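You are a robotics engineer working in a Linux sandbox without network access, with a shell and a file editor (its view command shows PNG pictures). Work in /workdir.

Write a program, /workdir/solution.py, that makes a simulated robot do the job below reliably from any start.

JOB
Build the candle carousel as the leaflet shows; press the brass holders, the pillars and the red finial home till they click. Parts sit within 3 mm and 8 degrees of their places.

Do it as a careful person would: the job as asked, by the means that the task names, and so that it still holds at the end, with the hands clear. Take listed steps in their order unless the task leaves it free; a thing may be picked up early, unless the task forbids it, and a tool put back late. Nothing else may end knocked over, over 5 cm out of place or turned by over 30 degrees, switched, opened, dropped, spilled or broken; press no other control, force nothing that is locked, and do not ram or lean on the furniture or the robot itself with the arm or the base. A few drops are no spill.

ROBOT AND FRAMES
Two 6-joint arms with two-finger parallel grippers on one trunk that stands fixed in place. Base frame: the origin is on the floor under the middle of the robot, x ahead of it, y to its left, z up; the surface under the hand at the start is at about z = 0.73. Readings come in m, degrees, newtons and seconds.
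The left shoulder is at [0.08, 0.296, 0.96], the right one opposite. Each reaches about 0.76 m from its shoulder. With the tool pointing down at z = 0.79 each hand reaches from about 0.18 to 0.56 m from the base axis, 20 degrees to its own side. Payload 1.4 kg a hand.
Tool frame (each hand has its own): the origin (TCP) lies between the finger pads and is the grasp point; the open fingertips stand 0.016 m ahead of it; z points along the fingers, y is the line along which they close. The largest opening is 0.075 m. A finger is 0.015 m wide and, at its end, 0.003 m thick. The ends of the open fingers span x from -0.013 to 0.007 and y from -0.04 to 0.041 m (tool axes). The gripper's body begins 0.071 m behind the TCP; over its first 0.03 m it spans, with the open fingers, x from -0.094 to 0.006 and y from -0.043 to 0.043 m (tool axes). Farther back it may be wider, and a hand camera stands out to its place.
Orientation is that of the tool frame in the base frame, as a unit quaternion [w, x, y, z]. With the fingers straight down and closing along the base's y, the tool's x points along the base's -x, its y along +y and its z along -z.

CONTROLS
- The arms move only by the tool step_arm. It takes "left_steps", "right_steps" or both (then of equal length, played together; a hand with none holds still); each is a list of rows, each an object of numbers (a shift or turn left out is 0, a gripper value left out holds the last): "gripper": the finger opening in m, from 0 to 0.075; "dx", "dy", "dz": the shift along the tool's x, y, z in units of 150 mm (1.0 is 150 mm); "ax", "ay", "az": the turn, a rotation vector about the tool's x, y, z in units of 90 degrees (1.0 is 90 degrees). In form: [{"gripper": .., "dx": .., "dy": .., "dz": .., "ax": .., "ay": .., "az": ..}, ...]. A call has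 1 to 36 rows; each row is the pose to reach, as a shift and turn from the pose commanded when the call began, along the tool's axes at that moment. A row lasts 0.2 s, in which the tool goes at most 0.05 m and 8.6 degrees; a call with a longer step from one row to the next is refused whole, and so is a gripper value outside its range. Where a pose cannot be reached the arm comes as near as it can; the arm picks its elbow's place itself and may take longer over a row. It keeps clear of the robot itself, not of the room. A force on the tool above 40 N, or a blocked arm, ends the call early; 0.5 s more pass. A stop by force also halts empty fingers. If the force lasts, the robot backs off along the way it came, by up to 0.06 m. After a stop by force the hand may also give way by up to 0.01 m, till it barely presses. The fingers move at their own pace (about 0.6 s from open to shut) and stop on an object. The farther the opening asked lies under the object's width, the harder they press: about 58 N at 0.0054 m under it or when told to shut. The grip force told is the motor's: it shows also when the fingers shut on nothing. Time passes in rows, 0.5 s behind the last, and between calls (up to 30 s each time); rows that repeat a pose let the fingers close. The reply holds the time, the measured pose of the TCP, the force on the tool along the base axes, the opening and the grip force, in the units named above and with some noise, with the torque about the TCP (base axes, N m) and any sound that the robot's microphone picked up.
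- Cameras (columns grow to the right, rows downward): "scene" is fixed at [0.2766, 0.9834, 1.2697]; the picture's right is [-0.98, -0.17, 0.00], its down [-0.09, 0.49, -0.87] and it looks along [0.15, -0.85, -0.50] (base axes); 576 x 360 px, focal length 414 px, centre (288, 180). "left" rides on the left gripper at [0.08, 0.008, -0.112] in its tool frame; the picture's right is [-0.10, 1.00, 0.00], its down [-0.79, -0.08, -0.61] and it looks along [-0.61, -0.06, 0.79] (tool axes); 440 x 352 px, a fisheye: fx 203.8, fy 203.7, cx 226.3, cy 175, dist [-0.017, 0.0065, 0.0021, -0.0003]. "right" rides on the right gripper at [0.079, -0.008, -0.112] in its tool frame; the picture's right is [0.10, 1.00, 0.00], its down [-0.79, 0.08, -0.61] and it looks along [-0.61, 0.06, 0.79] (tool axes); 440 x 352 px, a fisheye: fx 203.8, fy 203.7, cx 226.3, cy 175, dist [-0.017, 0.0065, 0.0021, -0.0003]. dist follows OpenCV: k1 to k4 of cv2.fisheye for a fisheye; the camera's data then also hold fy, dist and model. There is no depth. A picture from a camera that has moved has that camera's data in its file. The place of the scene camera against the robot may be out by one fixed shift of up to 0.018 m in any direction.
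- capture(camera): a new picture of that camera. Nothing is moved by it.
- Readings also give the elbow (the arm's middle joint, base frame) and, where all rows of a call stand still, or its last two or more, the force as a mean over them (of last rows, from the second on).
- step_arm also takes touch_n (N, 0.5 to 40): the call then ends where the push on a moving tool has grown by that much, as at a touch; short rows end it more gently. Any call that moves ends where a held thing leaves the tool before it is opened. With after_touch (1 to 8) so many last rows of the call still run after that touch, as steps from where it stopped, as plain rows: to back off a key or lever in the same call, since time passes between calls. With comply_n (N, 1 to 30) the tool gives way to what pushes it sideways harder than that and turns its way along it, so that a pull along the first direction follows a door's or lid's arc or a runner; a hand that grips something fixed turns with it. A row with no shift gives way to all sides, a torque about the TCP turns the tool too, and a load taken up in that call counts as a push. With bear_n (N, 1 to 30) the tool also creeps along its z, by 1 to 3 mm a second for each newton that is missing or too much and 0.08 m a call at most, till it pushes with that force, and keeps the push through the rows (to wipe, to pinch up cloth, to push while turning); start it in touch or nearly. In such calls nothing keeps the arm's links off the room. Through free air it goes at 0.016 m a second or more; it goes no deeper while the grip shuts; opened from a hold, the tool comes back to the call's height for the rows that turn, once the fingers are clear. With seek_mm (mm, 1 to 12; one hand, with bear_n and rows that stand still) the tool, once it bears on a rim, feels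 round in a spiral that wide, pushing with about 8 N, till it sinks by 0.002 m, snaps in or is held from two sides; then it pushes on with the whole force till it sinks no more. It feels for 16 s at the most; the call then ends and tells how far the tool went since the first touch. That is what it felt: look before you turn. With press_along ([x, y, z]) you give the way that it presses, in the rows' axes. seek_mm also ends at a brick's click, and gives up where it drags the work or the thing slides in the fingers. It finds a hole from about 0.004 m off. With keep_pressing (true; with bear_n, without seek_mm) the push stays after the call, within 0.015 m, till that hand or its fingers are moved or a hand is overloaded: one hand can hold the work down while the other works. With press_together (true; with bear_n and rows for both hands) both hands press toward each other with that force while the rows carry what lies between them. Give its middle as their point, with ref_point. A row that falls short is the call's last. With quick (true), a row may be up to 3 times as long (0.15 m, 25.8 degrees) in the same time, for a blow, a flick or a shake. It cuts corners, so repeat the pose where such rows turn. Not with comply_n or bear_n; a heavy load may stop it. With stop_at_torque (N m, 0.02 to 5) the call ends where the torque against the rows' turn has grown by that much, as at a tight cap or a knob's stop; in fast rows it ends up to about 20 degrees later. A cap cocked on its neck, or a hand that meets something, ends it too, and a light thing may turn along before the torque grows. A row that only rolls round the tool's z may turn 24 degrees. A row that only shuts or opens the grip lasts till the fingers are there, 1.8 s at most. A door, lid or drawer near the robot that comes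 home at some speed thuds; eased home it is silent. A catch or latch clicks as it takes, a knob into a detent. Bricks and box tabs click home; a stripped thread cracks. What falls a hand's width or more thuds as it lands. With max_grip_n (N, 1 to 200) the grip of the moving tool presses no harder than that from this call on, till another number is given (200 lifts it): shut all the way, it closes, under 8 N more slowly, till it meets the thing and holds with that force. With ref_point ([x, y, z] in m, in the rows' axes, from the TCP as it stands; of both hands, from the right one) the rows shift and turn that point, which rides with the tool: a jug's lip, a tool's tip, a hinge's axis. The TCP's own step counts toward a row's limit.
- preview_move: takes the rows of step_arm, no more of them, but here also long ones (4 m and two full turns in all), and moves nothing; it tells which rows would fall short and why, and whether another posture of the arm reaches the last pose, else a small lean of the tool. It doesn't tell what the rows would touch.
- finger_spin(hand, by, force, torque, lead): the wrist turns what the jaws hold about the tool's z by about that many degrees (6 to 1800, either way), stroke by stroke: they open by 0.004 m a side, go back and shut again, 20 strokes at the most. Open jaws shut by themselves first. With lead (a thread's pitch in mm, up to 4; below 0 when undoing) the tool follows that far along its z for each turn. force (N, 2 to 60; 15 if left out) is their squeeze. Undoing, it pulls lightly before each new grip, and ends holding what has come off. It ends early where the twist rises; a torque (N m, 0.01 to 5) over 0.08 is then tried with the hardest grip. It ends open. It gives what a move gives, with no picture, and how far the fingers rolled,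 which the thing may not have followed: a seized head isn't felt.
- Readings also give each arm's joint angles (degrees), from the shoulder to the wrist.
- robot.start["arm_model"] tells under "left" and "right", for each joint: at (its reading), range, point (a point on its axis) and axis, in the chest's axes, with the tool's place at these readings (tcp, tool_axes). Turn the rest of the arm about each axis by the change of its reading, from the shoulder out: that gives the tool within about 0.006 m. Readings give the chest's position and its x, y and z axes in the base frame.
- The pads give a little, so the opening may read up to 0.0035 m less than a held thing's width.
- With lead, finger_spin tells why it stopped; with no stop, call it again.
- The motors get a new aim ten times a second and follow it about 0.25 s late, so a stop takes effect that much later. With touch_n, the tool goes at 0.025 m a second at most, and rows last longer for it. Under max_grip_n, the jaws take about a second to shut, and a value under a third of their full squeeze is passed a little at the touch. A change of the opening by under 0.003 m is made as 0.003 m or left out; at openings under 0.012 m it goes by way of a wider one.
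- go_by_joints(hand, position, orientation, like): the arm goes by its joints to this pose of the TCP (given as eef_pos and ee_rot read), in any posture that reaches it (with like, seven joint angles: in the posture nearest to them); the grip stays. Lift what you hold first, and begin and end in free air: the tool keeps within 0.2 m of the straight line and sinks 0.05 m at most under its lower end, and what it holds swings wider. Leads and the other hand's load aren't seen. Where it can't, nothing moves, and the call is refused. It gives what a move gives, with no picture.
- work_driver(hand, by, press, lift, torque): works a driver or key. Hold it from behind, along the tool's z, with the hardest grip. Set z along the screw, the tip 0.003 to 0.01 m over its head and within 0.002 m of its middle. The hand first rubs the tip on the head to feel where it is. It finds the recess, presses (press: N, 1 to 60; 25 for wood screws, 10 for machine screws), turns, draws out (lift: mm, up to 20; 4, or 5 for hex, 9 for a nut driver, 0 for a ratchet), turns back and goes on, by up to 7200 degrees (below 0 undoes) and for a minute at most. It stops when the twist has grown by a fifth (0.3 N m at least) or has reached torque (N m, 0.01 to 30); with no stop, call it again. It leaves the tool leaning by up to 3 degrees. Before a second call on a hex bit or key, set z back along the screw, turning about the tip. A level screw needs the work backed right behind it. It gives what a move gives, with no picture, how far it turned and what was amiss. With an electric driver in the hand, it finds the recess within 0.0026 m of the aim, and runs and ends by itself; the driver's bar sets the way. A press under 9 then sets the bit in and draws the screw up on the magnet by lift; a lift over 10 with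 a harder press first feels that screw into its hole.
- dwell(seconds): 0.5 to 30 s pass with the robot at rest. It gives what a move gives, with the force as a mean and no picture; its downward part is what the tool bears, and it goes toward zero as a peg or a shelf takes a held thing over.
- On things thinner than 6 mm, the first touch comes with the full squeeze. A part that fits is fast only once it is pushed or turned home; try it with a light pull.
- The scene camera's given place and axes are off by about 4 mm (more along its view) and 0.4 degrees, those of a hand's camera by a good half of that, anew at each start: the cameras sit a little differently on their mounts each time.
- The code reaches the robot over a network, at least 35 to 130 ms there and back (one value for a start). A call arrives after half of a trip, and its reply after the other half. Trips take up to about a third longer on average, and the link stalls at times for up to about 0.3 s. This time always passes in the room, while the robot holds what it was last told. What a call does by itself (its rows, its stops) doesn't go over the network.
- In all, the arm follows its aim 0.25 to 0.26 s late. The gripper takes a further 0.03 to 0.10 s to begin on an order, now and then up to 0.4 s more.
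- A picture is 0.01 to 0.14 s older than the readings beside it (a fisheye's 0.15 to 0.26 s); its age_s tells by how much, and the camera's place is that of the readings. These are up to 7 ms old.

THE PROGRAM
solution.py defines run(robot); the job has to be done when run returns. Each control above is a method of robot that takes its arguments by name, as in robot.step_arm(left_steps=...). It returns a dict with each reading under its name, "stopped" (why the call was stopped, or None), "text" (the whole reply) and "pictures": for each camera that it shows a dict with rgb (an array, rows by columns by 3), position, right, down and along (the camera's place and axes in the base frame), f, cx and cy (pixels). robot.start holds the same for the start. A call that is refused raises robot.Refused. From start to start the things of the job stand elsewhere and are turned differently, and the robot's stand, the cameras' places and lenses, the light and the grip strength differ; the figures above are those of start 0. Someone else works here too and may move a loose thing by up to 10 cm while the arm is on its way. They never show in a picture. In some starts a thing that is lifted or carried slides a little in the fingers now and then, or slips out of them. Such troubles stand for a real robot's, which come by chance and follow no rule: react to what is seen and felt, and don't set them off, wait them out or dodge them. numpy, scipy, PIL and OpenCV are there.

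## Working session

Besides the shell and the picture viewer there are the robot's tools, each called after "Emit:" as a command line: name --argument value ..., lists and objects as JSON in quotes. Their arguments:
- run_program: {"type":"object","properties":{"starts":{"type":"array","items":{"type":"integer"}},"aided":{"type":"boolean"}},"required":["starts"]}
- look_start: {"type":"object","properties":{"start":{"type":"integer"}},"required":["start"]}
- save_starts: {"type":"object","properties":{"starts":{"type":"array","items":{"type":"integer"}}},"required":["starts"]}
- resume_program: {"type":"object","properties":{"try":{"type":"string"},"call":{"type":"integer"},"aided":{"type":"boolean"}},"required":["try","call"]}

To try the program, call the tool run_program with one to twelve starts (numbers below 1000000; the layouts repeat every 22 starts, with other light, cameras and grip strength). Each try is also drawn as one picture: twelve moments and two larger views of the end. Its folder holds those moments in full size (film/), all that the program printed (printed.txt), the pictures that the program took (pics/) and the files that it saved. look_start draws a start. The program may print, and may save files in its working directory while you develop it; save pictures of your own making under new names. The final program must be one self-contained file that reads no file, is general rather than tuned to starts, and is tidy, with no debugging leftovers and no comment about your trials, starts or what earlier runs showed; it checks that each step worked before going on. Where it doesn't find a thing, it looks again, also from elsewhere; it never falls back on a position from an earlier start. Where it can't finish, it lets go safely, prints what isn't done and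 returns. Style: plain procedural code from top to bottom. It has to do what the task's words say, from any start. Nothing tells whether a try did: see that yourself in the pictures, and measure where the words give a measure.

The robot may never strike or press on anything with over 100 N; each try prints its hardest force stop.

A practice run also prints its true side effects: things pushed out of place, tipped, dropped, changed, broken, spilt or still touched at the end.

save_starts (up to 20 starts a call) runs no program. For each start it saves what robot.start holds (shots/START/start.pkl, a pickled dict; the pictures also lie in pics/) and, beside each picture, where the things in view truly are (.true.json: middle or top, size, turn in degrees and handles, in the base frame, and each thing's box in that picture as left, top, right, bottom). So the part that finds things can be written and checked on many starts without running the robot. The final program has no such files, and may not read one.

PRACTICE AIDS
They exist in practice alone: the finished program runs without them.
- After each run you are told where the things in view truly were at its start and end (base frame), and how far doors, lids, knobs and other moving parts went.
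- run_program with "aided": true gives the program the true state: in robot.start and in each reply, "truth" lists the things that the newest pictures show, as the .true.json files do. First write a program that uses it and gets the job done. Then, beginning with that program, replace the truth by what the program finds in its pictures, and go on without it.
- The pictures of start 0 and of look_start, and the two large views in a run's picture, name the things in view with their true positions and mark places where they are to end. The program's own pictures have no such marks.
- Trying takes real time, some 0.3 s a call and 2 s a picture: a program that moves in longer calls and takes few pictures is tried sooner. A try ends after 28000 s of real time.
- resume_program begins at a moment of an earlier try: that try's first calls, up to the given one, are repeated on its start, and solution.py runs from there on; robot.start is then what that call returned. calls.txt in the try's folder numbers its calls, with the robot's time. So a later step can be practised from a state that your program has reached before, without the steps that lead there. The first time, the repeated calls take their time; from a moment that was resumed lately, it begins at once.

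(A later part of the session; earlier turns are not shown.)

```bash
cd /workdir; cat src/80_plan.py src/87_turn.py src/90_run.py
```

```text
# ---------------------------------------------------------------- choosing how to hold a part

PAD = np.array([-.002, 0, .008])
# in mm: the width between the pads, the opening to come and go with, the places along the part to hold it by, and how deep it sits in its seat
GRIPS = {'holder': (21.4, 40, (21, 24), 9), 'pillar': (17.6, 32, (62, 82, 117), 11), 'turntable': (7, 32, (95, 130), 23.5),
         'fir': (26, 39, (20, 24), 7), 'candle': (14, 28, (38, 48), 16), 'crossbar': (25, 36, (-68, -26, 0, 18, 26, 68), 58),
         'fan': (30, 44, (27, 30), 40), 'finial': (19.6, 33, (9, 12, 15), 9)}
# the rests on which a part may be laid down for a new grip
LAYS = {'holder': (42, 105), 'fir': (90,), 'finial': (0, 90), 'candle': (90,), 'pillar': (90,), 'turntable': (29,), 'fan': (0,), 'crossbar': (0,)}
REGRIP = 1.6


def likes(kind):
    """The turns about its axis that leave a part alike."""
    return spin(2, np.radians(range(0, 360, {'turntable': 120, 'crossbar': 180}.get(kind, 10))))


@functools.cache
def holds(kind):
    """The ways to hold a part, as tool poses in its frame."""
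    width, _, places, _ = GRIPS[kind]
    if kind == 'crossbar':
        return np.array([pose((0, y / 1000, .005)) @ spin(1, np.radians(across)) @ pointing(np.zeros(3), 90, along) @ pose(-PAD - UP * less)
                         for y in places for along in range(-32, 49, 8) for across in range(-36, 37, 6) for less in (.002, .004)])
    yaws, shallow = (range(0, 120, 12), (0,)) if kind == 'turntable' else ((0,), (0, .003))
    G = np.array([pointing(UP * s / 1000, yaw, tilt) @ pose(-PAD - UP * less) for s in places for tilt in range(-119, 120, 7) for yaw in yaws for less in shallow])
    balls = hand_balls(width / 1000)
    X = apply(G, balls[:, :3]).reshape(-1, 3)
    gap = np.min([distance(body, X) for body in SHAPES[kind] if 'profile' in body], 0).reshape(len(G), -1) - balls[:, 3]
    by_flange = [pointing(UP * .0107, 0, tilt) @ pose(-PAD) for tilt in range(-175, 180, 10) if kind == 'holder' and abs(tilt) > 50]
    return np.array([*G[(gap > np.where(balls[:, 2] < -.07, .004, -.0007)).all(1)], *by_flange])


def awkward(kind, G):
    """How ill the holds G suit the seating of a part."""
    lean = np.degrees(np.arctan2(-G[:, 2, 0], -G[:, 2, 2]))
    pad = apply(G, PAD[None])[:, 0]
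    shallow = np.abs(pad[:, 2] - .005) if kind == 'crossbar' else norm(pad[:, :2])
    return (lean / np.where(lean > 0, 50, 32)) ** 2 + (G[:, 2, 1] / .45) ** 2 + (norm(pad) / .14) ** 2 + 80 * shallow


def backed(T, distance):
    return T @ pose((0, 0, -distance))


def strain(hand, name, T, rise):
    """How tight it is for the open hand to reach the tool poses T along its fingers, and to rise from them; infinite where it cannot."""
    shape, T = T.shape[:-2], T.reshape(-1, 4, 4)
    cost, live = np.full(len(T), np.inf), np.nonzero(T[:, 2, 2] < -.2)[0]
    live = live[leeway(inverse(hand, T[live])) > 2]
    T = T[live]
    Q = inverse(hand, np.array([T, backed(T, .02), backed(T, .05), pose(UP * rise / 2) @ T, pose(UP * rise) @ T]))
    slack, gap = leeway(Q).min(0), np.full(len(live), .015)
    scene, balls = obstacles(hand, [name], False), hand_balls(GRIPS[WORLD[name]['kind']][1] / 1000)
    for q in Q:
        good = (slack > 2) & (gap > .0005)
        gap[good] = np.minimum(gap[good], room(hand, q[good], balls, scene, .007, .015))
    good = (slack > 2) & (gap > .0005)
    stretch = np.maximum(62 - np.degrees(Q[0, good, 2]), 0) / 25
    cost[live[good]] = (.003 / (gap[good] + .001)) ** 2 + (4 / slack[good]) ** 2 + stretch ** 2
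    return cost.reshape(shape)


def seating(hand, name, G, seats):
    """For each hold: the cost of the best way to seat the part, and the part's pose then."""
    kind = WORLD[name]['kind']
    goals = (np.array(seats)[:, None] @ likes(kind)).reshape(-1, 4, 4)
    cost = strain(hand, name, goals @ G[:, None], GRIPS[kind][3] / 1000 + .014)
    return cost.min(1) + awkward(kind, G), goals[cost.argmin(1)]


def free_rests(name):
    """Poses in which the part could lie on the mat, clear of all else."""
    kind, n = WORLD[name]['kind'], 3000
    R = spin(2, RNG.uniform(0, 2 * np.pi, n)) @ spin(1, np.radians(RNG.choice(LAYS[kind], n)))
    T = where('kit') @ pose(np.column_stack([RNG.uniform(-.16, .05, n), RNG.uniform(-.36, .36, n), resting(kind, R[:, :3, :3])])) @ R
    balls = load_balls(kind)
    X = apply(T, balls[:, :3]).reshape(-1, 3)
    gap = np.min([distance(b, X) for b in bodies(('seen', 'solid'), [name]) if b['colour'] != 'mat'], 0).reshape(n, -1) - balls[:, 3]
    on_mat = (np.abs(apply(inv(where('kit')), X)[:, :2] + [.02, 0]) < [.16, .39]).all(1).reshape(n, -1)
    return T[((gap > .018) & on_mat).all(1)][:max(30000 // len(holds(kind)), 40)]


def laying(hand, name, G, rests):
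    """The cost of the hand at each rest with each hold, and the part's pose then."""
    goals = rests[:, None] @ spin(2, np.radians([0, 180] if WORLD[name]['kind'] != 'turntable' else [0, 120, 240]))
    cost = strain(hand, name, goals @ G[:, None, None], .03)
    return cost.min(2), goals[np.arange(len(rests)), cost.argmin(2)]


def detours(name, seats):
    """Rests for the part, each with the cost of seating it from there."""
    rests, G = free_rests(name), holds(WORLD[name]['kind'])
    direct, at_rest = [np.concatenate([costs(hand, name, G, goals)[0] for hand in SIDE]) for costs, goals in ((seating, seats), (laying, rests))]
    onward = direct
    for _ in range(2):
        values = (at_rest + onward[:, None]).min(0) + REGRIP
        onward = np.minimum(direct, (at_rest + values).min(1))
    return rests[np.isfinite(values)], values[np.isfinite(values)]


def choose(hand, name, G, seats, detour):
    """For each hold: the cost of the rest of the work, the pose to bring the part to, and whether that is its seat."""
    cost, goals = seating(hand, name, G, seats)
    if detour is None or not len(detour[0]):
        return cost, goals, np.full(len(G), True)
    lay, poses = laying(hand, name, G, detour[0])
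    best, ways = (lay + detour[1]).argmin(1), np.arange(len(G))
    via = lay[ways, best] + detour[1][best]
    return np.minimum(cost, via), np.where((cost <= via)[:, None, None], goals, poses[ways, best]), cost <= via


def plan(name, seats, detour=None):
    """The best way to take a loose part: its cost, the hand and the tool's pose."""
    kind, options = WORLD[name]['kind'], [(np.inf, None, None)]
    for hand in SIDE:
        T = where(name) @ likes(kind) @ holds(kind)[:, None]
        take = strain(hand, name, T, .04)
        for tried in WORLD[name].get('tried', ()):
            take += 1.5 * np.exp(-(angle(T[..., :3, 1] * np.sign(T[..., :3, 1] @ tried[:3, 1])[..., None], tried[:3, 1]) + angle(T[..., :3, 2], tried[:3, 2])) / 25)
        ways = np.nonzero(np.isfinite(take.min(1)))[0]
        if len(ways):
            cost = take[ways].min(1) + choose(hand, name, holds(kind)[ways], seats, detour)[0]
            way = ways[cost.argmin()]
            options.append((cost.min(), hand, T[way, take[way].argmin()]))
    return min(options, key=lambda option: option[0])


# ---------------------------------------------------------------- turning the turntable

def azimuth(point):
    """Degrees about the spindle, from the side that faces the robot."""
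    x, y = where('turntable')[:2, 3] - point[:2]
    return np.degrees(np.arctan2(y, x))


def strokes(wanted):
    """Ways to turn the turntable by its spindle, best first: the hand, its poses and the turn they give."""
    foot, yaws, found = where('turntable')[:3, 3], np.arange(-70, 71, 5) * np.sign(wanted), []
    for hand in SIDE:
        for lean in (25, 35, 45, 55):
            T = pointing(foot + UP * .133, yaws, lean) @ pose(-PAD + UP * .002)
            cost = strain(hand, 'turntable', T, .005)
            for count in range(2, min(int(round(abs(wanted) / 5)), 24) + 1):
                for first in range(len(yaws) - count):
                    worst = cost[first:first + count + 1].max()
                    if worst < 3:
                        found.append((worst - count / 8, hand, T[first:first + count + 1], 5 * count * np.sign(wanted)))
    return [way[1:] for way in sorted(found, key=lambda way: way[0])]


def turn_spindle(robot, hand, T, turned):
    """One stroke: takes the spindle lightly at the first of the poses T and lets go at the last."""
    park(robot, OTHER[hand])
    if not go(robot, hand, backed(T[0], .05), WIDE):
        return False
    follow_turntable([look(robot, hand, bare=True)])
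    top = apply(where('turntable'), UP * .133) - where('turntable')[:3, 3]
    start = pose(.6 * top * [1, 1, 0]) @ T[0]
    glide(robot, hand, start, opening=.04)
    settle(robot, hand, PAD, apply(start, PAD), np.array([.0025, .0025, .004]), 2)
    grip(robot, hand, 0, 5)
    say('  spindle', hand, 'opening %.1f' % (ARM[hand]['opening'] * 1000), 'F', ARM[hand]['force'])  #D
    if holding(hand, 'turntable'):
        foot, before = pose(where('turntable')[:3, 3]), where(hand)
        arc = foot @ spin(2, np.radians(np.linspace(0, turned, len(T)))) @ inv(foot) @ before
        drive(robot, hand, ease(inverse(hand, arc), .008))
        put('turntable', where('turntable') @ spin(2, change(before, where(hand))[5]))
        say('  turned %.0f' % D(change(before, where(hand))[5]), 'miss', mm(change(arc[-1], where(hand))).round(1), 'F', ARM[hand]['force'])  #D
    grip(robot, hand, .04)
    glide(robot, hand, backed(where(hand), .06), .014)
    grip(robot, hand, WIDE)
    follow_turntable([look(robot, hand, touched=True)])
    rekeep(1)  #D
    return True


def bring_hole(robot):
    """Turns the turntable until an empty hole faces the robot."""
    for _ in range(5):
        at = min([azimuth(seat_pose(seat)[:3, 3]) for seat in free_seats('fir')], key=abs)
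        say('  hole at %.0f' % at)  #D
        if abs(at) < 20 or not any(turn_spindle(robot, *way) for way in strokes(-at)[:40:8]):
            return


# ---------------------------------------------------------------- the job

SPINDLE = 6  # mm from the mat to the seated spindle's foot


def free_seats(kind):
    """The seats for this kind of part that are still empty, the farthest from the robot first."""
    seats = {'holder': [('base', (x, y, 11.5)) for x, y in HOLDER_HOLES],
             'pillar': [('base', (x, y, 9)) for x, y in PILLAR_HOLES],
             'turntable': [('base', (0, 0, SPINDLE))],
             'fir': [('turntable', (float(x), float(y), 27)) for x, y in FIR_HOLES],
             'candle': [('base', (x, y, 23.7)) for x, y in HOLDER_HOLES],
             'crossbar': [('base', (0, 0, 135))],
             'fan': [('turntable', (0, 0, 146))],
             'finial': [('turntable', (0, 0, 177))]}[kind]
    taken = [thing['seat'] for thing in WORLD.values() if thing['seated']]
    return sorted([seat for seat in seats if seat not in taken], key=lambda seat: seat_pose(seat)[0, 3] * (1 if kind == 'fir' else -1))


def carry(robot, hand, name, seat, goals, detour):
    """Brings the held part to its seat, or to a rest from which it can be taken better."""
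    for _ in range(3):
        if name not in WORLD or WORLD[name]['parent'] != hand or not holding(hand, name):
            break
        if WORLD[name]['kind'] not in ('crossbar', 'turntable', 'fan'):
            closing = WORLD[name]['T'][1, :2]
            put(name, where(name) @ spin(2, np.arctan2(closing[1], closing[0]) - np.pi / 2))
        G = inv(WORLD[name]['T'])[None]
        cost, goal, final = choose(hand, name, G, goals, detour)
        if cost[0] > 6:
            cost, goal, final = choose(hand, name, G, goals, detours(name, goals))
        say('  carry', name, 'cost %.1f' % cost[0], 'to seat' if final[0] else 'to rest')  #D
        if not np.isfinite(cost[0]):
            break
        park(robot, OTHER[hand])
        insert(robot, hand, name, seat, goal[0]) if final[0] else lay_down(robot, hand, name, goal[0])
    if name in WORLD and WORLD[name]['parent'] == hand:
        if holding(hand, name):
            return put_away(robot, hand, name)
        lose(robot, name)


def put_away(robot, hand, name):
    """Lays a held part down wherever that is easiest."""
    cost, goals = laying(hand, name, inv(WORLD[name]['T'])[None], free_rests(name))
    park(robot, OTHER[hand])
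    return any(lay_down(robot, hand, name, goals[0, i]) for i in np.argsort(cost[0])[:3] if np.isfinite(cost[0, i]))


def build(robot, kind):
    """Seats all parts of a kind; tells whether that is done."""
    stuck = 0
    for _ in range(4 + 5 * len(free_seats(kind))):
        if not free_seats(kind):
            break
        checkpoint(kind)  #D
        names = [name for name in PARTS if name.split()[0] == kind and name in WORLD and not WORLD[name]['seated']]
        if not names:
            survey(robot)
            continue
        if kind == 'fir':
            bring_hole(robot)
        seat = free_seats(kind)[0]
        goals = [seat_pose(seat) @ spin(2, np.radians(a)) for a in ((-15, 0, 15, 30) if kind == 'turntable' else (0,))]
        cost, name = min((plan(name, goals)[0], name) for name in names)
        detour = detours(name, goals) if cost > 2.8 else None
        if detour is not None:
            cost, name = min((plan(name, goals, detour)[0], name) for name in names)
        say(kind.upper(), name, np.round(seat[1]), 'cost %.1f' % cost)  #D
        if not np.isfinite(cost):
            say('  no plan', rel(name))  #D
            stuck += 1
            if stuck > 2:
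                break
            lose(robot, name)
            continue
        hand = take(robot, name, goals, detour)
        if hand:
            carry(robot, hand, name, seat, goals, detour)
    return not free_seats(kind)


def run(robot):
    wake(robot)
    views = [find_kit(robot, hand) for hand in SIDE]
    if not all(views):
        print('Not done: the kit was not found.')
        return
    survey(robot, views)
    assemble(robot)


def assemble(robot):
    for kind in ('holder', 'pillar', 'turntable', 'fir', 'candle', 'crossbar', 'fan', 'finial'):
        if not build(robot, kind):
            print(f'Not done: the {kind} step and those after it.')
            break
    for hand in SIDE:
        park(robot, hand)
```

```bash
cd /workdir; cat src/85_handle.py; cat exp/debug.py exp/full.py exp/modes.py build.py
```

```text
# ---------------------------------------------------------------- taking a part and laying it down

def opening_for(name):
    return GRIPS[WORLD[name]['kind']][1] / 1000


def holding(hand, name):
    width = GRIPS[WORLD[name]['kind']][0] / 1000
    return max(width - .005, .002) < ARM[hand]['opening'] < width + .011


def raised(T, height):
    return pose(UP * height) @ T


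def in_grip(hand, name, shift, rotation):
    """The covariance of a held part's pose: it slides along the pads, and turns most easily about the line between them."""
    T, arm = where(hand), np.eye(6)
    arm[:3, 3:] = np.cross(np.eye(3), where(name)[:3, 3] - apply(T, PAD)).T
    A = arm @ block_diag(T[:3, :3], T[:3, :3])
    return A @ spread((shift, .7, shift), (rotation, 2 * rotation, rotation)) @ A.T


def standoff(hand, name, T):
    """The pose from which the open hand goes straight to the tool pose T."""
    options = np.array([backed(T, distance) for distance in (.045, .055, .07, .085, .1)])
    Q = inverse(hand, options)
    gap = room(hand, Q, hand_balls(opening_for(name)), obstacles(hand, other_arm=False))
    return options[np.argmax(np.minimum(gap, .012) - (leeway(Q) < 1) - 1e-4 * np.arange(len(Q)))]


def let_go(robot, hand, name, parent):
    """Opens the fingers and draws them back; the part now rides on its new parent."""
    grip(robot, hand, opening_for(name))
    add(name, where(name), parent)
    glide(robot, hand, standoff(hand, name, where(hand)), .014)


def lose(robot, name):
    """Forgets where a part was, and looks for it."""
    near = middle(name)
    say('LOST', name, rel(name))  #D
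    del WORLD[name]
    for hand in SIDE:
        if where(hand)[2, 3] < MAT + .12 and room(hand, ARM[hand]['true'][None], own_balls(hand), obstacles(hand))[0] < .02:
            glide(robot, hand, backed(where(hand), .04), .014)
    return survey(robot, near=near)


def widest(hand, name, T):
    """The widest opening with which the hand can safely come to the tool pose T."""
    Q, scene = inverse(hand, np.array([backed(T, distance) for distance in (0, .02, .045)])), obstacles(hand, [name], False)
    openings = opening_for(name) + np.array([.024, .016, .008, 0])
    gap = np.array([room(hand, Q, hand_balls(opening), scene).min() for opening in openings])
    return openings[np.argmax(gap >= min(gap[-1] - .0005, .01))]


def approach(robot, name, seats, detour):
    """Brings an open hand before a loose part and has a close look; returns the hand and its pose for the grip, or None."""
    thing = WORLD[name]
    cost, hand, T = plan(name, seats, detour)
    for _ in range(5):
        say('  plan', name, rel(name), 'cost %.1f' % cost, hand, '' if hand is None else lean_of(inv(where(name)) @ T))  #D
        if hand is None:
            break
        hold, before = inv(where(name)) @ T, where(name)
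        park(robot, OTHER[hand])
        if not go(robot, hand, standoff(hand, name, T), widest(hand, name, T)):
            thing['tried'] = thing.get('tried', []) + [T]
        elif not still_there(name, look(robot, hand, bare=True)):
            lose(robot, name)
            break
        else:
            if thing['kind'] in ('turntable', 'crossbar'):
                options = where(name) @ likes(thing['kind']) @ hold
            else:
                options = [pose(where(name)[:3, 3], aligned(before[:3, 2], where(name)[:3, 2]) @ before[:3, :3]) @ hold]
            kept = min(options, key=lambda option: norm(change(T, option)))
            if norm(change(T, kept) * [1, 1, 1, .08, .08, .08]) < .018:
                if strain(hand, name, kept, .04) + choose(hand, name, hold[None], seats, detour)[0][0] < cost + 1:
                    return hand, kept
        cost, hand, T = plan(name, seats, detour)
    return None, None


def take(robot, name, seats, detour):
    """Picks up a loose part; returns the hand that has it, or None."""
    thing = WORLD[name]
    hand, T = approach(robot, name, seats, detour)
    if hand is None:
        return None
    thing['tried'] = thing.get('tried', []) + [T]
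    hold = inv(where(name)) @ T
    if norm(change(where(hand), standoff(hand, name, T)) * [1, 1, 1, .08, .08, .08]) > .006:
        glide(robot, hand, standoff(hand, name, T), .014)
    glide(robot, hand, backed(T, .002))
    view, start = look(robot, hand), where(name)
    share = fit({name: spread((1.5, 1.5, .7), 1.5)}, [view] + thing['views'][:1])
    total, area = cover(name, [view], [evidence(view, (name,))])
    say('  at', name, 'share %.2f cover %.2f' % (share, total / (area + 30)), mm(change(start, where(name))).round(1), 'miss', (apply(inv(T), apply(where(hand), PAD)) - PAD) * 1000)  #D
    if area > 60 and total < 0 and share < .3:
        lose(robot, name)
        return None
    T = where(name) @ hold
    settle(robot, hand, PAD, apply(T, PAD), np.full(3, .0016), 3)
    opening = min(ARM[hand]['opening'], WIDE)
    grip(robot, hand, 0)
    if not holding(hand, name):
        say('  MISSED', name, ARM[hand]['opening'])  #D
        grip(robot, hand, opening)
        lose(robot, name)
        return None
    G = inv(where(hand)) @ where(name)
    G[1, 3] -= apply(G, apply(hold, PAD))[1]
    add(name, where(hand) @ G, hand)
    thing.update(views=[], tried=[])
    glide(robot, hand, raised(where(hand), .04))
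    view = look(robot, hand)
    share = fit({name: in_grip(hand, name, 2.5, 4)}, [view], wide=True) if holding(hand, name) else 0
    say('  held', name, 'opening %.1f share %.2f' % (ARM[hand]['opening'] * 1000, share), 'moved', mm(change(G, thing['T'])).round(1), lean_of(inv(thing['T'])))  #D
    rekeep(1)  #D
    return hand


def lay_down(robot, hand, name, goal):
    """Puts the part down at a rest on the mat."""
    if not go(robot, hand, raised(goal @ inv(WORLD[name]['T']), .025)):
        return False
    look(robot, hand)
    if holding(hand, name):
        glide(robot, hand, raised(goal @ inv(WORLD[name]['T']), .001), .005)
        low = resting(WORLD[name]['kind'], where(name)[:3, :3]) + MAT
        settle(robot, hand, WORLD[name]['T'][:3, 3], np.r_[where(name)[:2, 3], low + .0005], np.array([.01, .01, .001]), 2)
        let_go(robot, hand, name, None)
        say('  laid', name, rel(name))  #D
        if not still_there(name, look(robot, hand)):
            lose(robot, name)
    return True


# ---------------------------------------------------------------- seating a part

SNAPS = ('holder', 'pillar', 'finial')
FLEX = np.array([900, 600, 900, 300, 300, 300])


def seat_pose(seat):
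    parent, place = seat
    return where(parent) @ pose(np.array(place) / 1000)


def offset(name, seat):
    return apply(inv(seat_pose(seat)), where(name)[:3, 3])


def follow_turntable(views, turning=True):
    """The seated turntable turns at a breath, and leans in its bearing until the crossbar holds it."""
    lean = .3 if WORLD.get('crossbar', {}).get('seated') else 2.5
    fit({'turntable': spread((.3, .3, .1), (lean, lean, .1))}, views, wide=True)
    if turning:
        face_holes('turntable', views, 120)


def measure(robot, hand, name, seat, touched=False):
    """Measures the held part and its seat with both cameras; returns the share of the part's edges that were found."""
    views = [look(robot, h, touched=touched) for h in (hand, OTHER[hand])]
    free = {name: in_grip(hand, name, 1.5, 2.5)}
    if seat[0] == 'turntable' or WORLD[name]['kind'] == 'crossbar':
        follow_turntable(views, WORLD[name]['kind'] == 'fir')
        free['turntable'] = spread((.3, .3, .1), (.5, .5, 3))
    free.update({view['hand']: view['cov'] + spread(.3, .1) for view in views})
    share = fit(free, views, wide=touched)
    if share < .4:
        say('   refit %.2f' % share)  #D
        before = where(name)
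        if fit({name: in_grip(hand, name, 5, 7)}, views, wide=True) > share + .05:
            share = fit(free, views)
        else:
            put(name, before)
    rekeep(2)  #D
    say('   measure %.2f' % share, 'off', (offset(name, seat) * 1000).round(1), 'tilt', D((inv(seat_pose(seat)) @ where(name))[:2, 2]).round(1), 'F', ARM[hand]['force'].round(0), 'TT', D(where('turntable')[:2, 2]).round(1) if 'turntable' in free else '')  #D
    return share


def squared(name, seat, height):
    """The held part's pose when it is set square above its seat."""
    T, R = seat_pose(seat), where(name)[:3, :3]
    if WORLD[name]['kind'] == 'crossbar':
        R = where('base')[:3, :3] @ spin(2, np.pi * (R[:, 1] @ where('base')[:3, 1] < 0))[:3, :3]
    else:
        R = aligned(R[:, 2], T[:3, 2]) @ R
    return pose(apply(T, UP * height), R)


def aim(robot, hand, name, seat, entry, aside):
    """Sets the part just above where it enters, such that a turn of the shoulder alone lands it there; returns that height."""
    tip = WORLD[name]['T'][:3, 3]
    arc = jacobian(hand, ARM[hand]['true'], where(name)[:3, 3])[:3, 1]
    for _ in range(2):
        height = np.clip(offset(name, seat)[2] - entry, .001, .005)
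        settle(robot, hand, tip, apply(seat_pose(seat), UP * entry) + aside + arc * height / arc[2], np.array([.0004, .0004, .002]), 3)
    height = offset(name, seat)[2] - entry
    say('   aimed', ((where(name)[:3, 3] - arc * height / arc[2] - apply(seat_pose(seat), UP * entry)) * 1000)[:2].round(1), 'from %.1f' % (height * 1000))  #D
    return height


def push(robot, hand, name, drop, depth, forces, count, vigour=.2):
    """Lands the part from the height `drop`, then pushes it down by `depth` with a growing force while the wrist wobbles."""
    arm, shoulder_only = ARM[hand], np.eye(6)[1]
    J = jacobian(hand, arm['true'], where(name)[:3, 3])
    start = arm['q'] + arm['sag'] + shoulder_only * arm['lag']
    land, J = -shoulder_only * drop / J[2, 1], J[:3]
    Q = [start + land * f for f in np.linspace(0, 1, 5)] if drop > 0 else []
    if depth > .008:
        sink = inverse(hand, raised(where(hand), -depth)) - arm['true']
        start = start + (1 - shoulder_only) * arm['lag'] * np.clip(sink / np.radians(1), -1, 1)
    else:
        ease_of = np.diag([.01, 1, .05, 1, 1, .05])
        sink = ease_of @ J.T @ np.linalg.solve(J @ ease_of @ J.T + 1e-4 * np.eye(3), -UP * depth)
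    for i, (f, force) in enumerate(zip(np.linspace(0, 1, count), np.linspace(*forces, count))):
        swing = (1.6 * arm['lag'] + vigour * min(force, 10) * norm(J.T) / STIFFNESS) * (i < count - 1)
        wobble = swing * [0, 0, 0, np.cos(i * np.pi / 2), np.sin(i * np.pi / 2), 0]
        Q.append(start + land + sink * f - force * J[2] * (1 / STIFFNESS + 1 / FLEX) + wobble)
    reply = command(robot, hand, np.array(Q))
    say('   pushed %.0f N' % forces[1], 'reads', (offset_now(name) * 1000).round(1), 'F', arm['force'].round(0))  #D
    relax(robot, hand)
    return reply


def relax(robot, hand):
    """Takes the load off the arm where it is."""
    arm = ARM[hand]
    command(robot, hand, np.linspace(arm['aim'], arm['q'] + arm['sag'] - .5 * np.eye(6)[1] * arm['lag'], 4)[1:])


def enter(robot, hand, name, seat, entry):
    """Gets the part past the height at which it meets the rim of its seat; tells whether it did."""
    landed = False
    for attempt in range(8):
        depth = entry - offset(name, seat)[2]
        if depth > .0022 or not holding(hand, name):
            break
        landed = not (landed and depth > .0003)
        vigour = RNG.choice([.2, .5, .8]) if seat[0] == 'base' and WORLD[name]['kind'] in SNAPS else .2
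        say('   vigour', vigour, 'land' if landed else 'push')  #D
        if not landed:
            push(robot, hand, name, 0, .003, (3, 8), 12, (vigour + .2) / 2)
        else:
            glide(robot, hand, squared(name, seat, entry + .004) @ inv(WORLD[name]['T']))
            measure(robot, hand, name, seat)
            aside = RNG.standard_normal(3) * [.0007, .0007, 0] * (attempt > 1)
            push(robot, hand, name, aim(robot, hand, name, seat, entry, aside), .003, (1, 4), 16, vigour)
        measure(robot, hand, name, seat, True)
    return holding(hand, name) and entry - offset(name, seat)[2] > .0022


def lower(robot, hand, name, seat, to):
    """Lets an entered part down to a height above its seat, as far as it goes with little force."""
    for _ in range(3):
        height = offset(name, seat)[2]
        if height < to + .0015 or not holding(hand, name):
            return
        push(robot, hand, name, 0, height - to, (1, 3), int(8 + 500 * (height - to)))
        measure(robot, hand, name, seat, True)


def press(robot, hand, name):
    """Presses harder and harder until the part clicks; tells whether it did."""
    for forces in ((2, 9), (6, 15), (10, 21), (14, 27), (18, 32)):
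        reply = push(robot, hand, name, 0, .003, forces, 9)
        if 'snap' in reply['text'] or 'click' in reply['text']:
            return True
        if reply['stopped'] or not holding(hand, name):
            break
    return False


def insert(robot, hand, name, seat, goal):
    """Puts the held part into its seat, lets go and checks it."""
    thing, other, kind = WORLD[name], OTHER[hand], WORLD[name]['kind']
    entry, G = GRIPS[kind][3] / 1000, inv(thing['T'])
    NOW['seat'] = seat  #D
    if not go(robot, hand, raised(goal @ G, entry + .012)):
        return False
    X = apply(seat_pose(seat), np.array([(x, y, entry + z) for x, y in ((.01, 0), (-.01, 0), (0, .01), (0, -.01)) for z in (.002, .012, .03)]))
    watch(robot, other, X, unit(X.mean(0) - (where(hand) @ ARM[hand]['mount'])[:3, 3]), inverse(hand, goal @ G)[None])
    if not holding(hand, name):
        return False
    measure(robot, hand, name, seat, True)
    stages = [(seat, entry)]
    if kind == 'crossbar':
        stages = [(('turntable', (0, 0, 135 - SPINDLE)), height) for height in (entry, entry - .04)] + [(seat, .014)]
    for (place, height), following in zip(stages, [height + .003 for _, height in stages[1:]] + [0]):
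        if not enter(robot, hand, name, place, height):
            glide(robot, hand, raised(where(hand), max(entry + .012 - offset(name, seat)[2], .005)))
            return False
        if kind not in SNAPS:
            lower(robot, hand, name, place, following)
    clicked = kind in SNAPS and press(robot, hand, name)
    let_go(robot, hand, name, seat[0])
    views = [look(robot, h, touched=True) for h in (hand, other)]
    put(name, squared(name, seat, 0))
    if seat[0] == 'turntable' or kind == 'turntable':
        follow_turntable(views, kind in ('fir', 'turntable'))
    share = fit({name: spread((1, 1, 3), 2)}, views, wide=True)
    rekeep(2)  #D
    say('  SEATED?', name, 'click', clicked, 'share %.2f' % share, 'off', (offset(name, seat) * 1000).round(1), 'tilt', D((inv(seat_pose(seat)) @ where(name))[:2, 2]).round(1))  #D
    thing['seated'] = clicked or (kind not in SNAPS and share > .3 and norm(offset(name, seat)) < .003)
    if thing['seated']:
        thing['seat'] = seat
        if kind in SNAPS:
            put(name, squared(name, seat, 0))
    return True


import pickle,time,os
np.set_printoptions(precision=2,suppress=True,linewidth=200)
D=np.degrees; rad=np.radians
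LOG=[]; NOW=dict(t=0,tag='',file=None,quiet=False)
def mm(x): return np.r_[x[:3]*1000,D(x[3:])]
def say(*a):
    if NOW['file']: print('%4.0f/%d'%(NOW['t'],len(LOG)),*a,file=NOW['file'],flush=True)
    elif not NOW['quiet']: print(*a)
def heard(hand,r):
    NOW['t']=r['time']; x=[l for l in r['text'].split('\n') if l.strip() and not l.startswith(('left_','right_','chest','time')) and 'joints allow' not in l and 'stops so far' not in l]
    if x or r['stopped']: say('   !!',hand,r['stopped'],x,'F',ARM[hand]['force'])
def keep(view,tag=''):
    slim={n:{k:v for k,v in t.items() if k!='views'}|{'views':[]} for n,t in WORLD.items()}
    LOG.append(dict(tag=tag,view={k:(v.astype(np.uint8) if k=='image' else v) for k,v in view.items() if k!='colours'},world=pickle.loads(pickle.dumps(slim)),arm=pickle.loads(pickle.dumps(ARM))))
    if NOW['file'] and len(LOG)>3: flush(len(LOG)-4)
    return view
def flush(i):
    if LOG[i] is not None:
        with open('log.pkl','ab') as f: pickle.dump(LOG[i],f)
        LOG[i]=None
MOVES=[]
def record(hand,before,Q,reply):
    import sys
    f=sys._getframe(2); tags=[]
    while f and len(tags)<4: tags.append(f.f_code.co_name); f=f.f_back
    MOVES.append(dict(hand=hand,tags=tags,q0=before['q'],aim0=before['aim'],lag=before['lag'],sag=before['sag'],kick=before['kick'],Q=Q,q1=ARM[hand]['q'],F=ARM[hand]['force'],stopped=reply['stopped'],t=reply['time'],load=[t['kind'] for t in WORLD.values() if t['parent']==hand]))
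def rekeep(n):
    for l in LOG[-n:]:
        l['world']=pickle.loads(pickle.dumps({n:{k:v for k,v in t.items() if k!='views'}|{'views':[]} for n,t in WORLD.items()}))
        l['view']['T']=where(l['view']['hand'])@ARM[l['view']['hand']]['mount']
def dump():
    for i in range(len(LOG)): flush(i)
    pickle.dump(MOVES,open('moves.pkl','wb'))
cv2.setNumThreads(1)
_look=look
def look(robot,hand,bare=False,touched=False):
    T0=where(hand); b0=where('base'); v=keep(_look(robot,hand,bare,touched),hand); x=mm(change(T0,where(hand))); b=mm(change(b0,where('base')))[[0,1,5]]
    if v['fit']<.4 or norm(x[:3])>4 or norm(b)>1: say('   look',hand,'fit %.2f'%v['fit'],'innov',x.round(1),'base',b.round(1))
    return v
def rel(name): 
    T=inv(where('kit'))@where(name); return '%s t%.0f h%.0f'%((T[:3,3]*1000).round(),angle(T[:3,2],UP),D(np.arctan2(T[1,2],T[0,2])))
def lean_of(G): return 'lean %.0f/%.0f at %s'%(D(np.arctan2(-G[2,0],-G[2,2])),D(np.arcsin(G[2,1])),(apply(G,PAD)*1000).round())
def offset_now(name): return offset(name,NOW['seat'])
def checkpoint(tag):
    if NOW['file']:
        w={n:dict(t,views=[{k:(x.astype(np.uint8) if k=='image' else x) for k,x in v.items() if k!='colours'} for v in t['views']]) for n,t in WORLD.items()}
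        pickle.dump((w,ARM,RNG.bit_generator.state),open('state_%d.pkl'%NOW['calls'],'wb')); say('== call',NOW['calls'],tag)
def load_state(path):
    w,a,r=pickle.load(open(path,'rb')); WORLD.clear(); WORLD.update(w); ARM.update(a); RNG.bit_generator.state=r
    for t in WORLD.values():
        for v in t['views']:
            v['image']=v['image'].astype(np.float32); g=np.log(cv2.GaussianBlur(v['image'],(0,0),.6)+10); v['colours']=np.dstack([g[...,0]-g[...,1],g[...,1]-g[...,2],g.mean(2)])
class Counted:
    def __init__(s,r): s.r=r; s.start=r.start; s.Refused=r.Refused
    def __getattr__(s,k):
        def f(**kw):
            NOW['calls']+=1; return getattr(s.r,k)(**kw)
        return f
NOW['calls']=0
_run=run
RESUME=None
def run(robot):
    import traceback
    NOW['file']=open('trace.txt','w'); t=time.time(); robot=Counted(robot)
    try:
        if RESUME: load_state(RESUME); NOW['calls']=int(RESUME.split('_')[-1][:-4]); assemble(robot)
        else: _run(robot)
    except Exception: say(traceback.format_exc()); print(traceback.format_exc()[-600:])
    dump(); print('seated',sum(t['seated'] for t in WORLD.values()),'of 17; robot time %.0f'%NOW['t'],'cpu %.0f'%time.process_time(),'wall %.0f'%(time.time()-t))
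import re
_m=re.search(r'start(\d+)',os.getcwd()); START=int(_m.group(1)) if _m else -1
MODES={}
_build=build
def build(robot,kind):
    only=[v for k,v in MODES.items() if START in k]
    if START<0 and kind=='holder': print(os.getcwd())
    if only and kind not in only[0]: return True
    return _build(robot,kind)
import glob,sys,re
src=''.join(open(f).read() for f in sorted(glob.glob('/workdir/src/*.py')))
dbg=open('/workdir/exp/debug.py').read()
open('/workdir/lib.py','w').write(src+dbg)
if sys.argv[1:]==['final']:
    out=''.join(l for l in src.splitlines(True) if not l.rstrip().endswith('#D')).replace(' as refusal:',':')
else: out=src+dbg+''.join(open(f).read() if f.endswith('.py') else f+'\n' if '=' in f else 'RESUME=%r\n'%glob.glob('/workdir/runs/%s*/state_%s.pkl'%tuple(f.split(':')))[0] for f in sys.argv[1:])
open('/workdir/solution.py','w').write(out.rstrip()+'\n')
```

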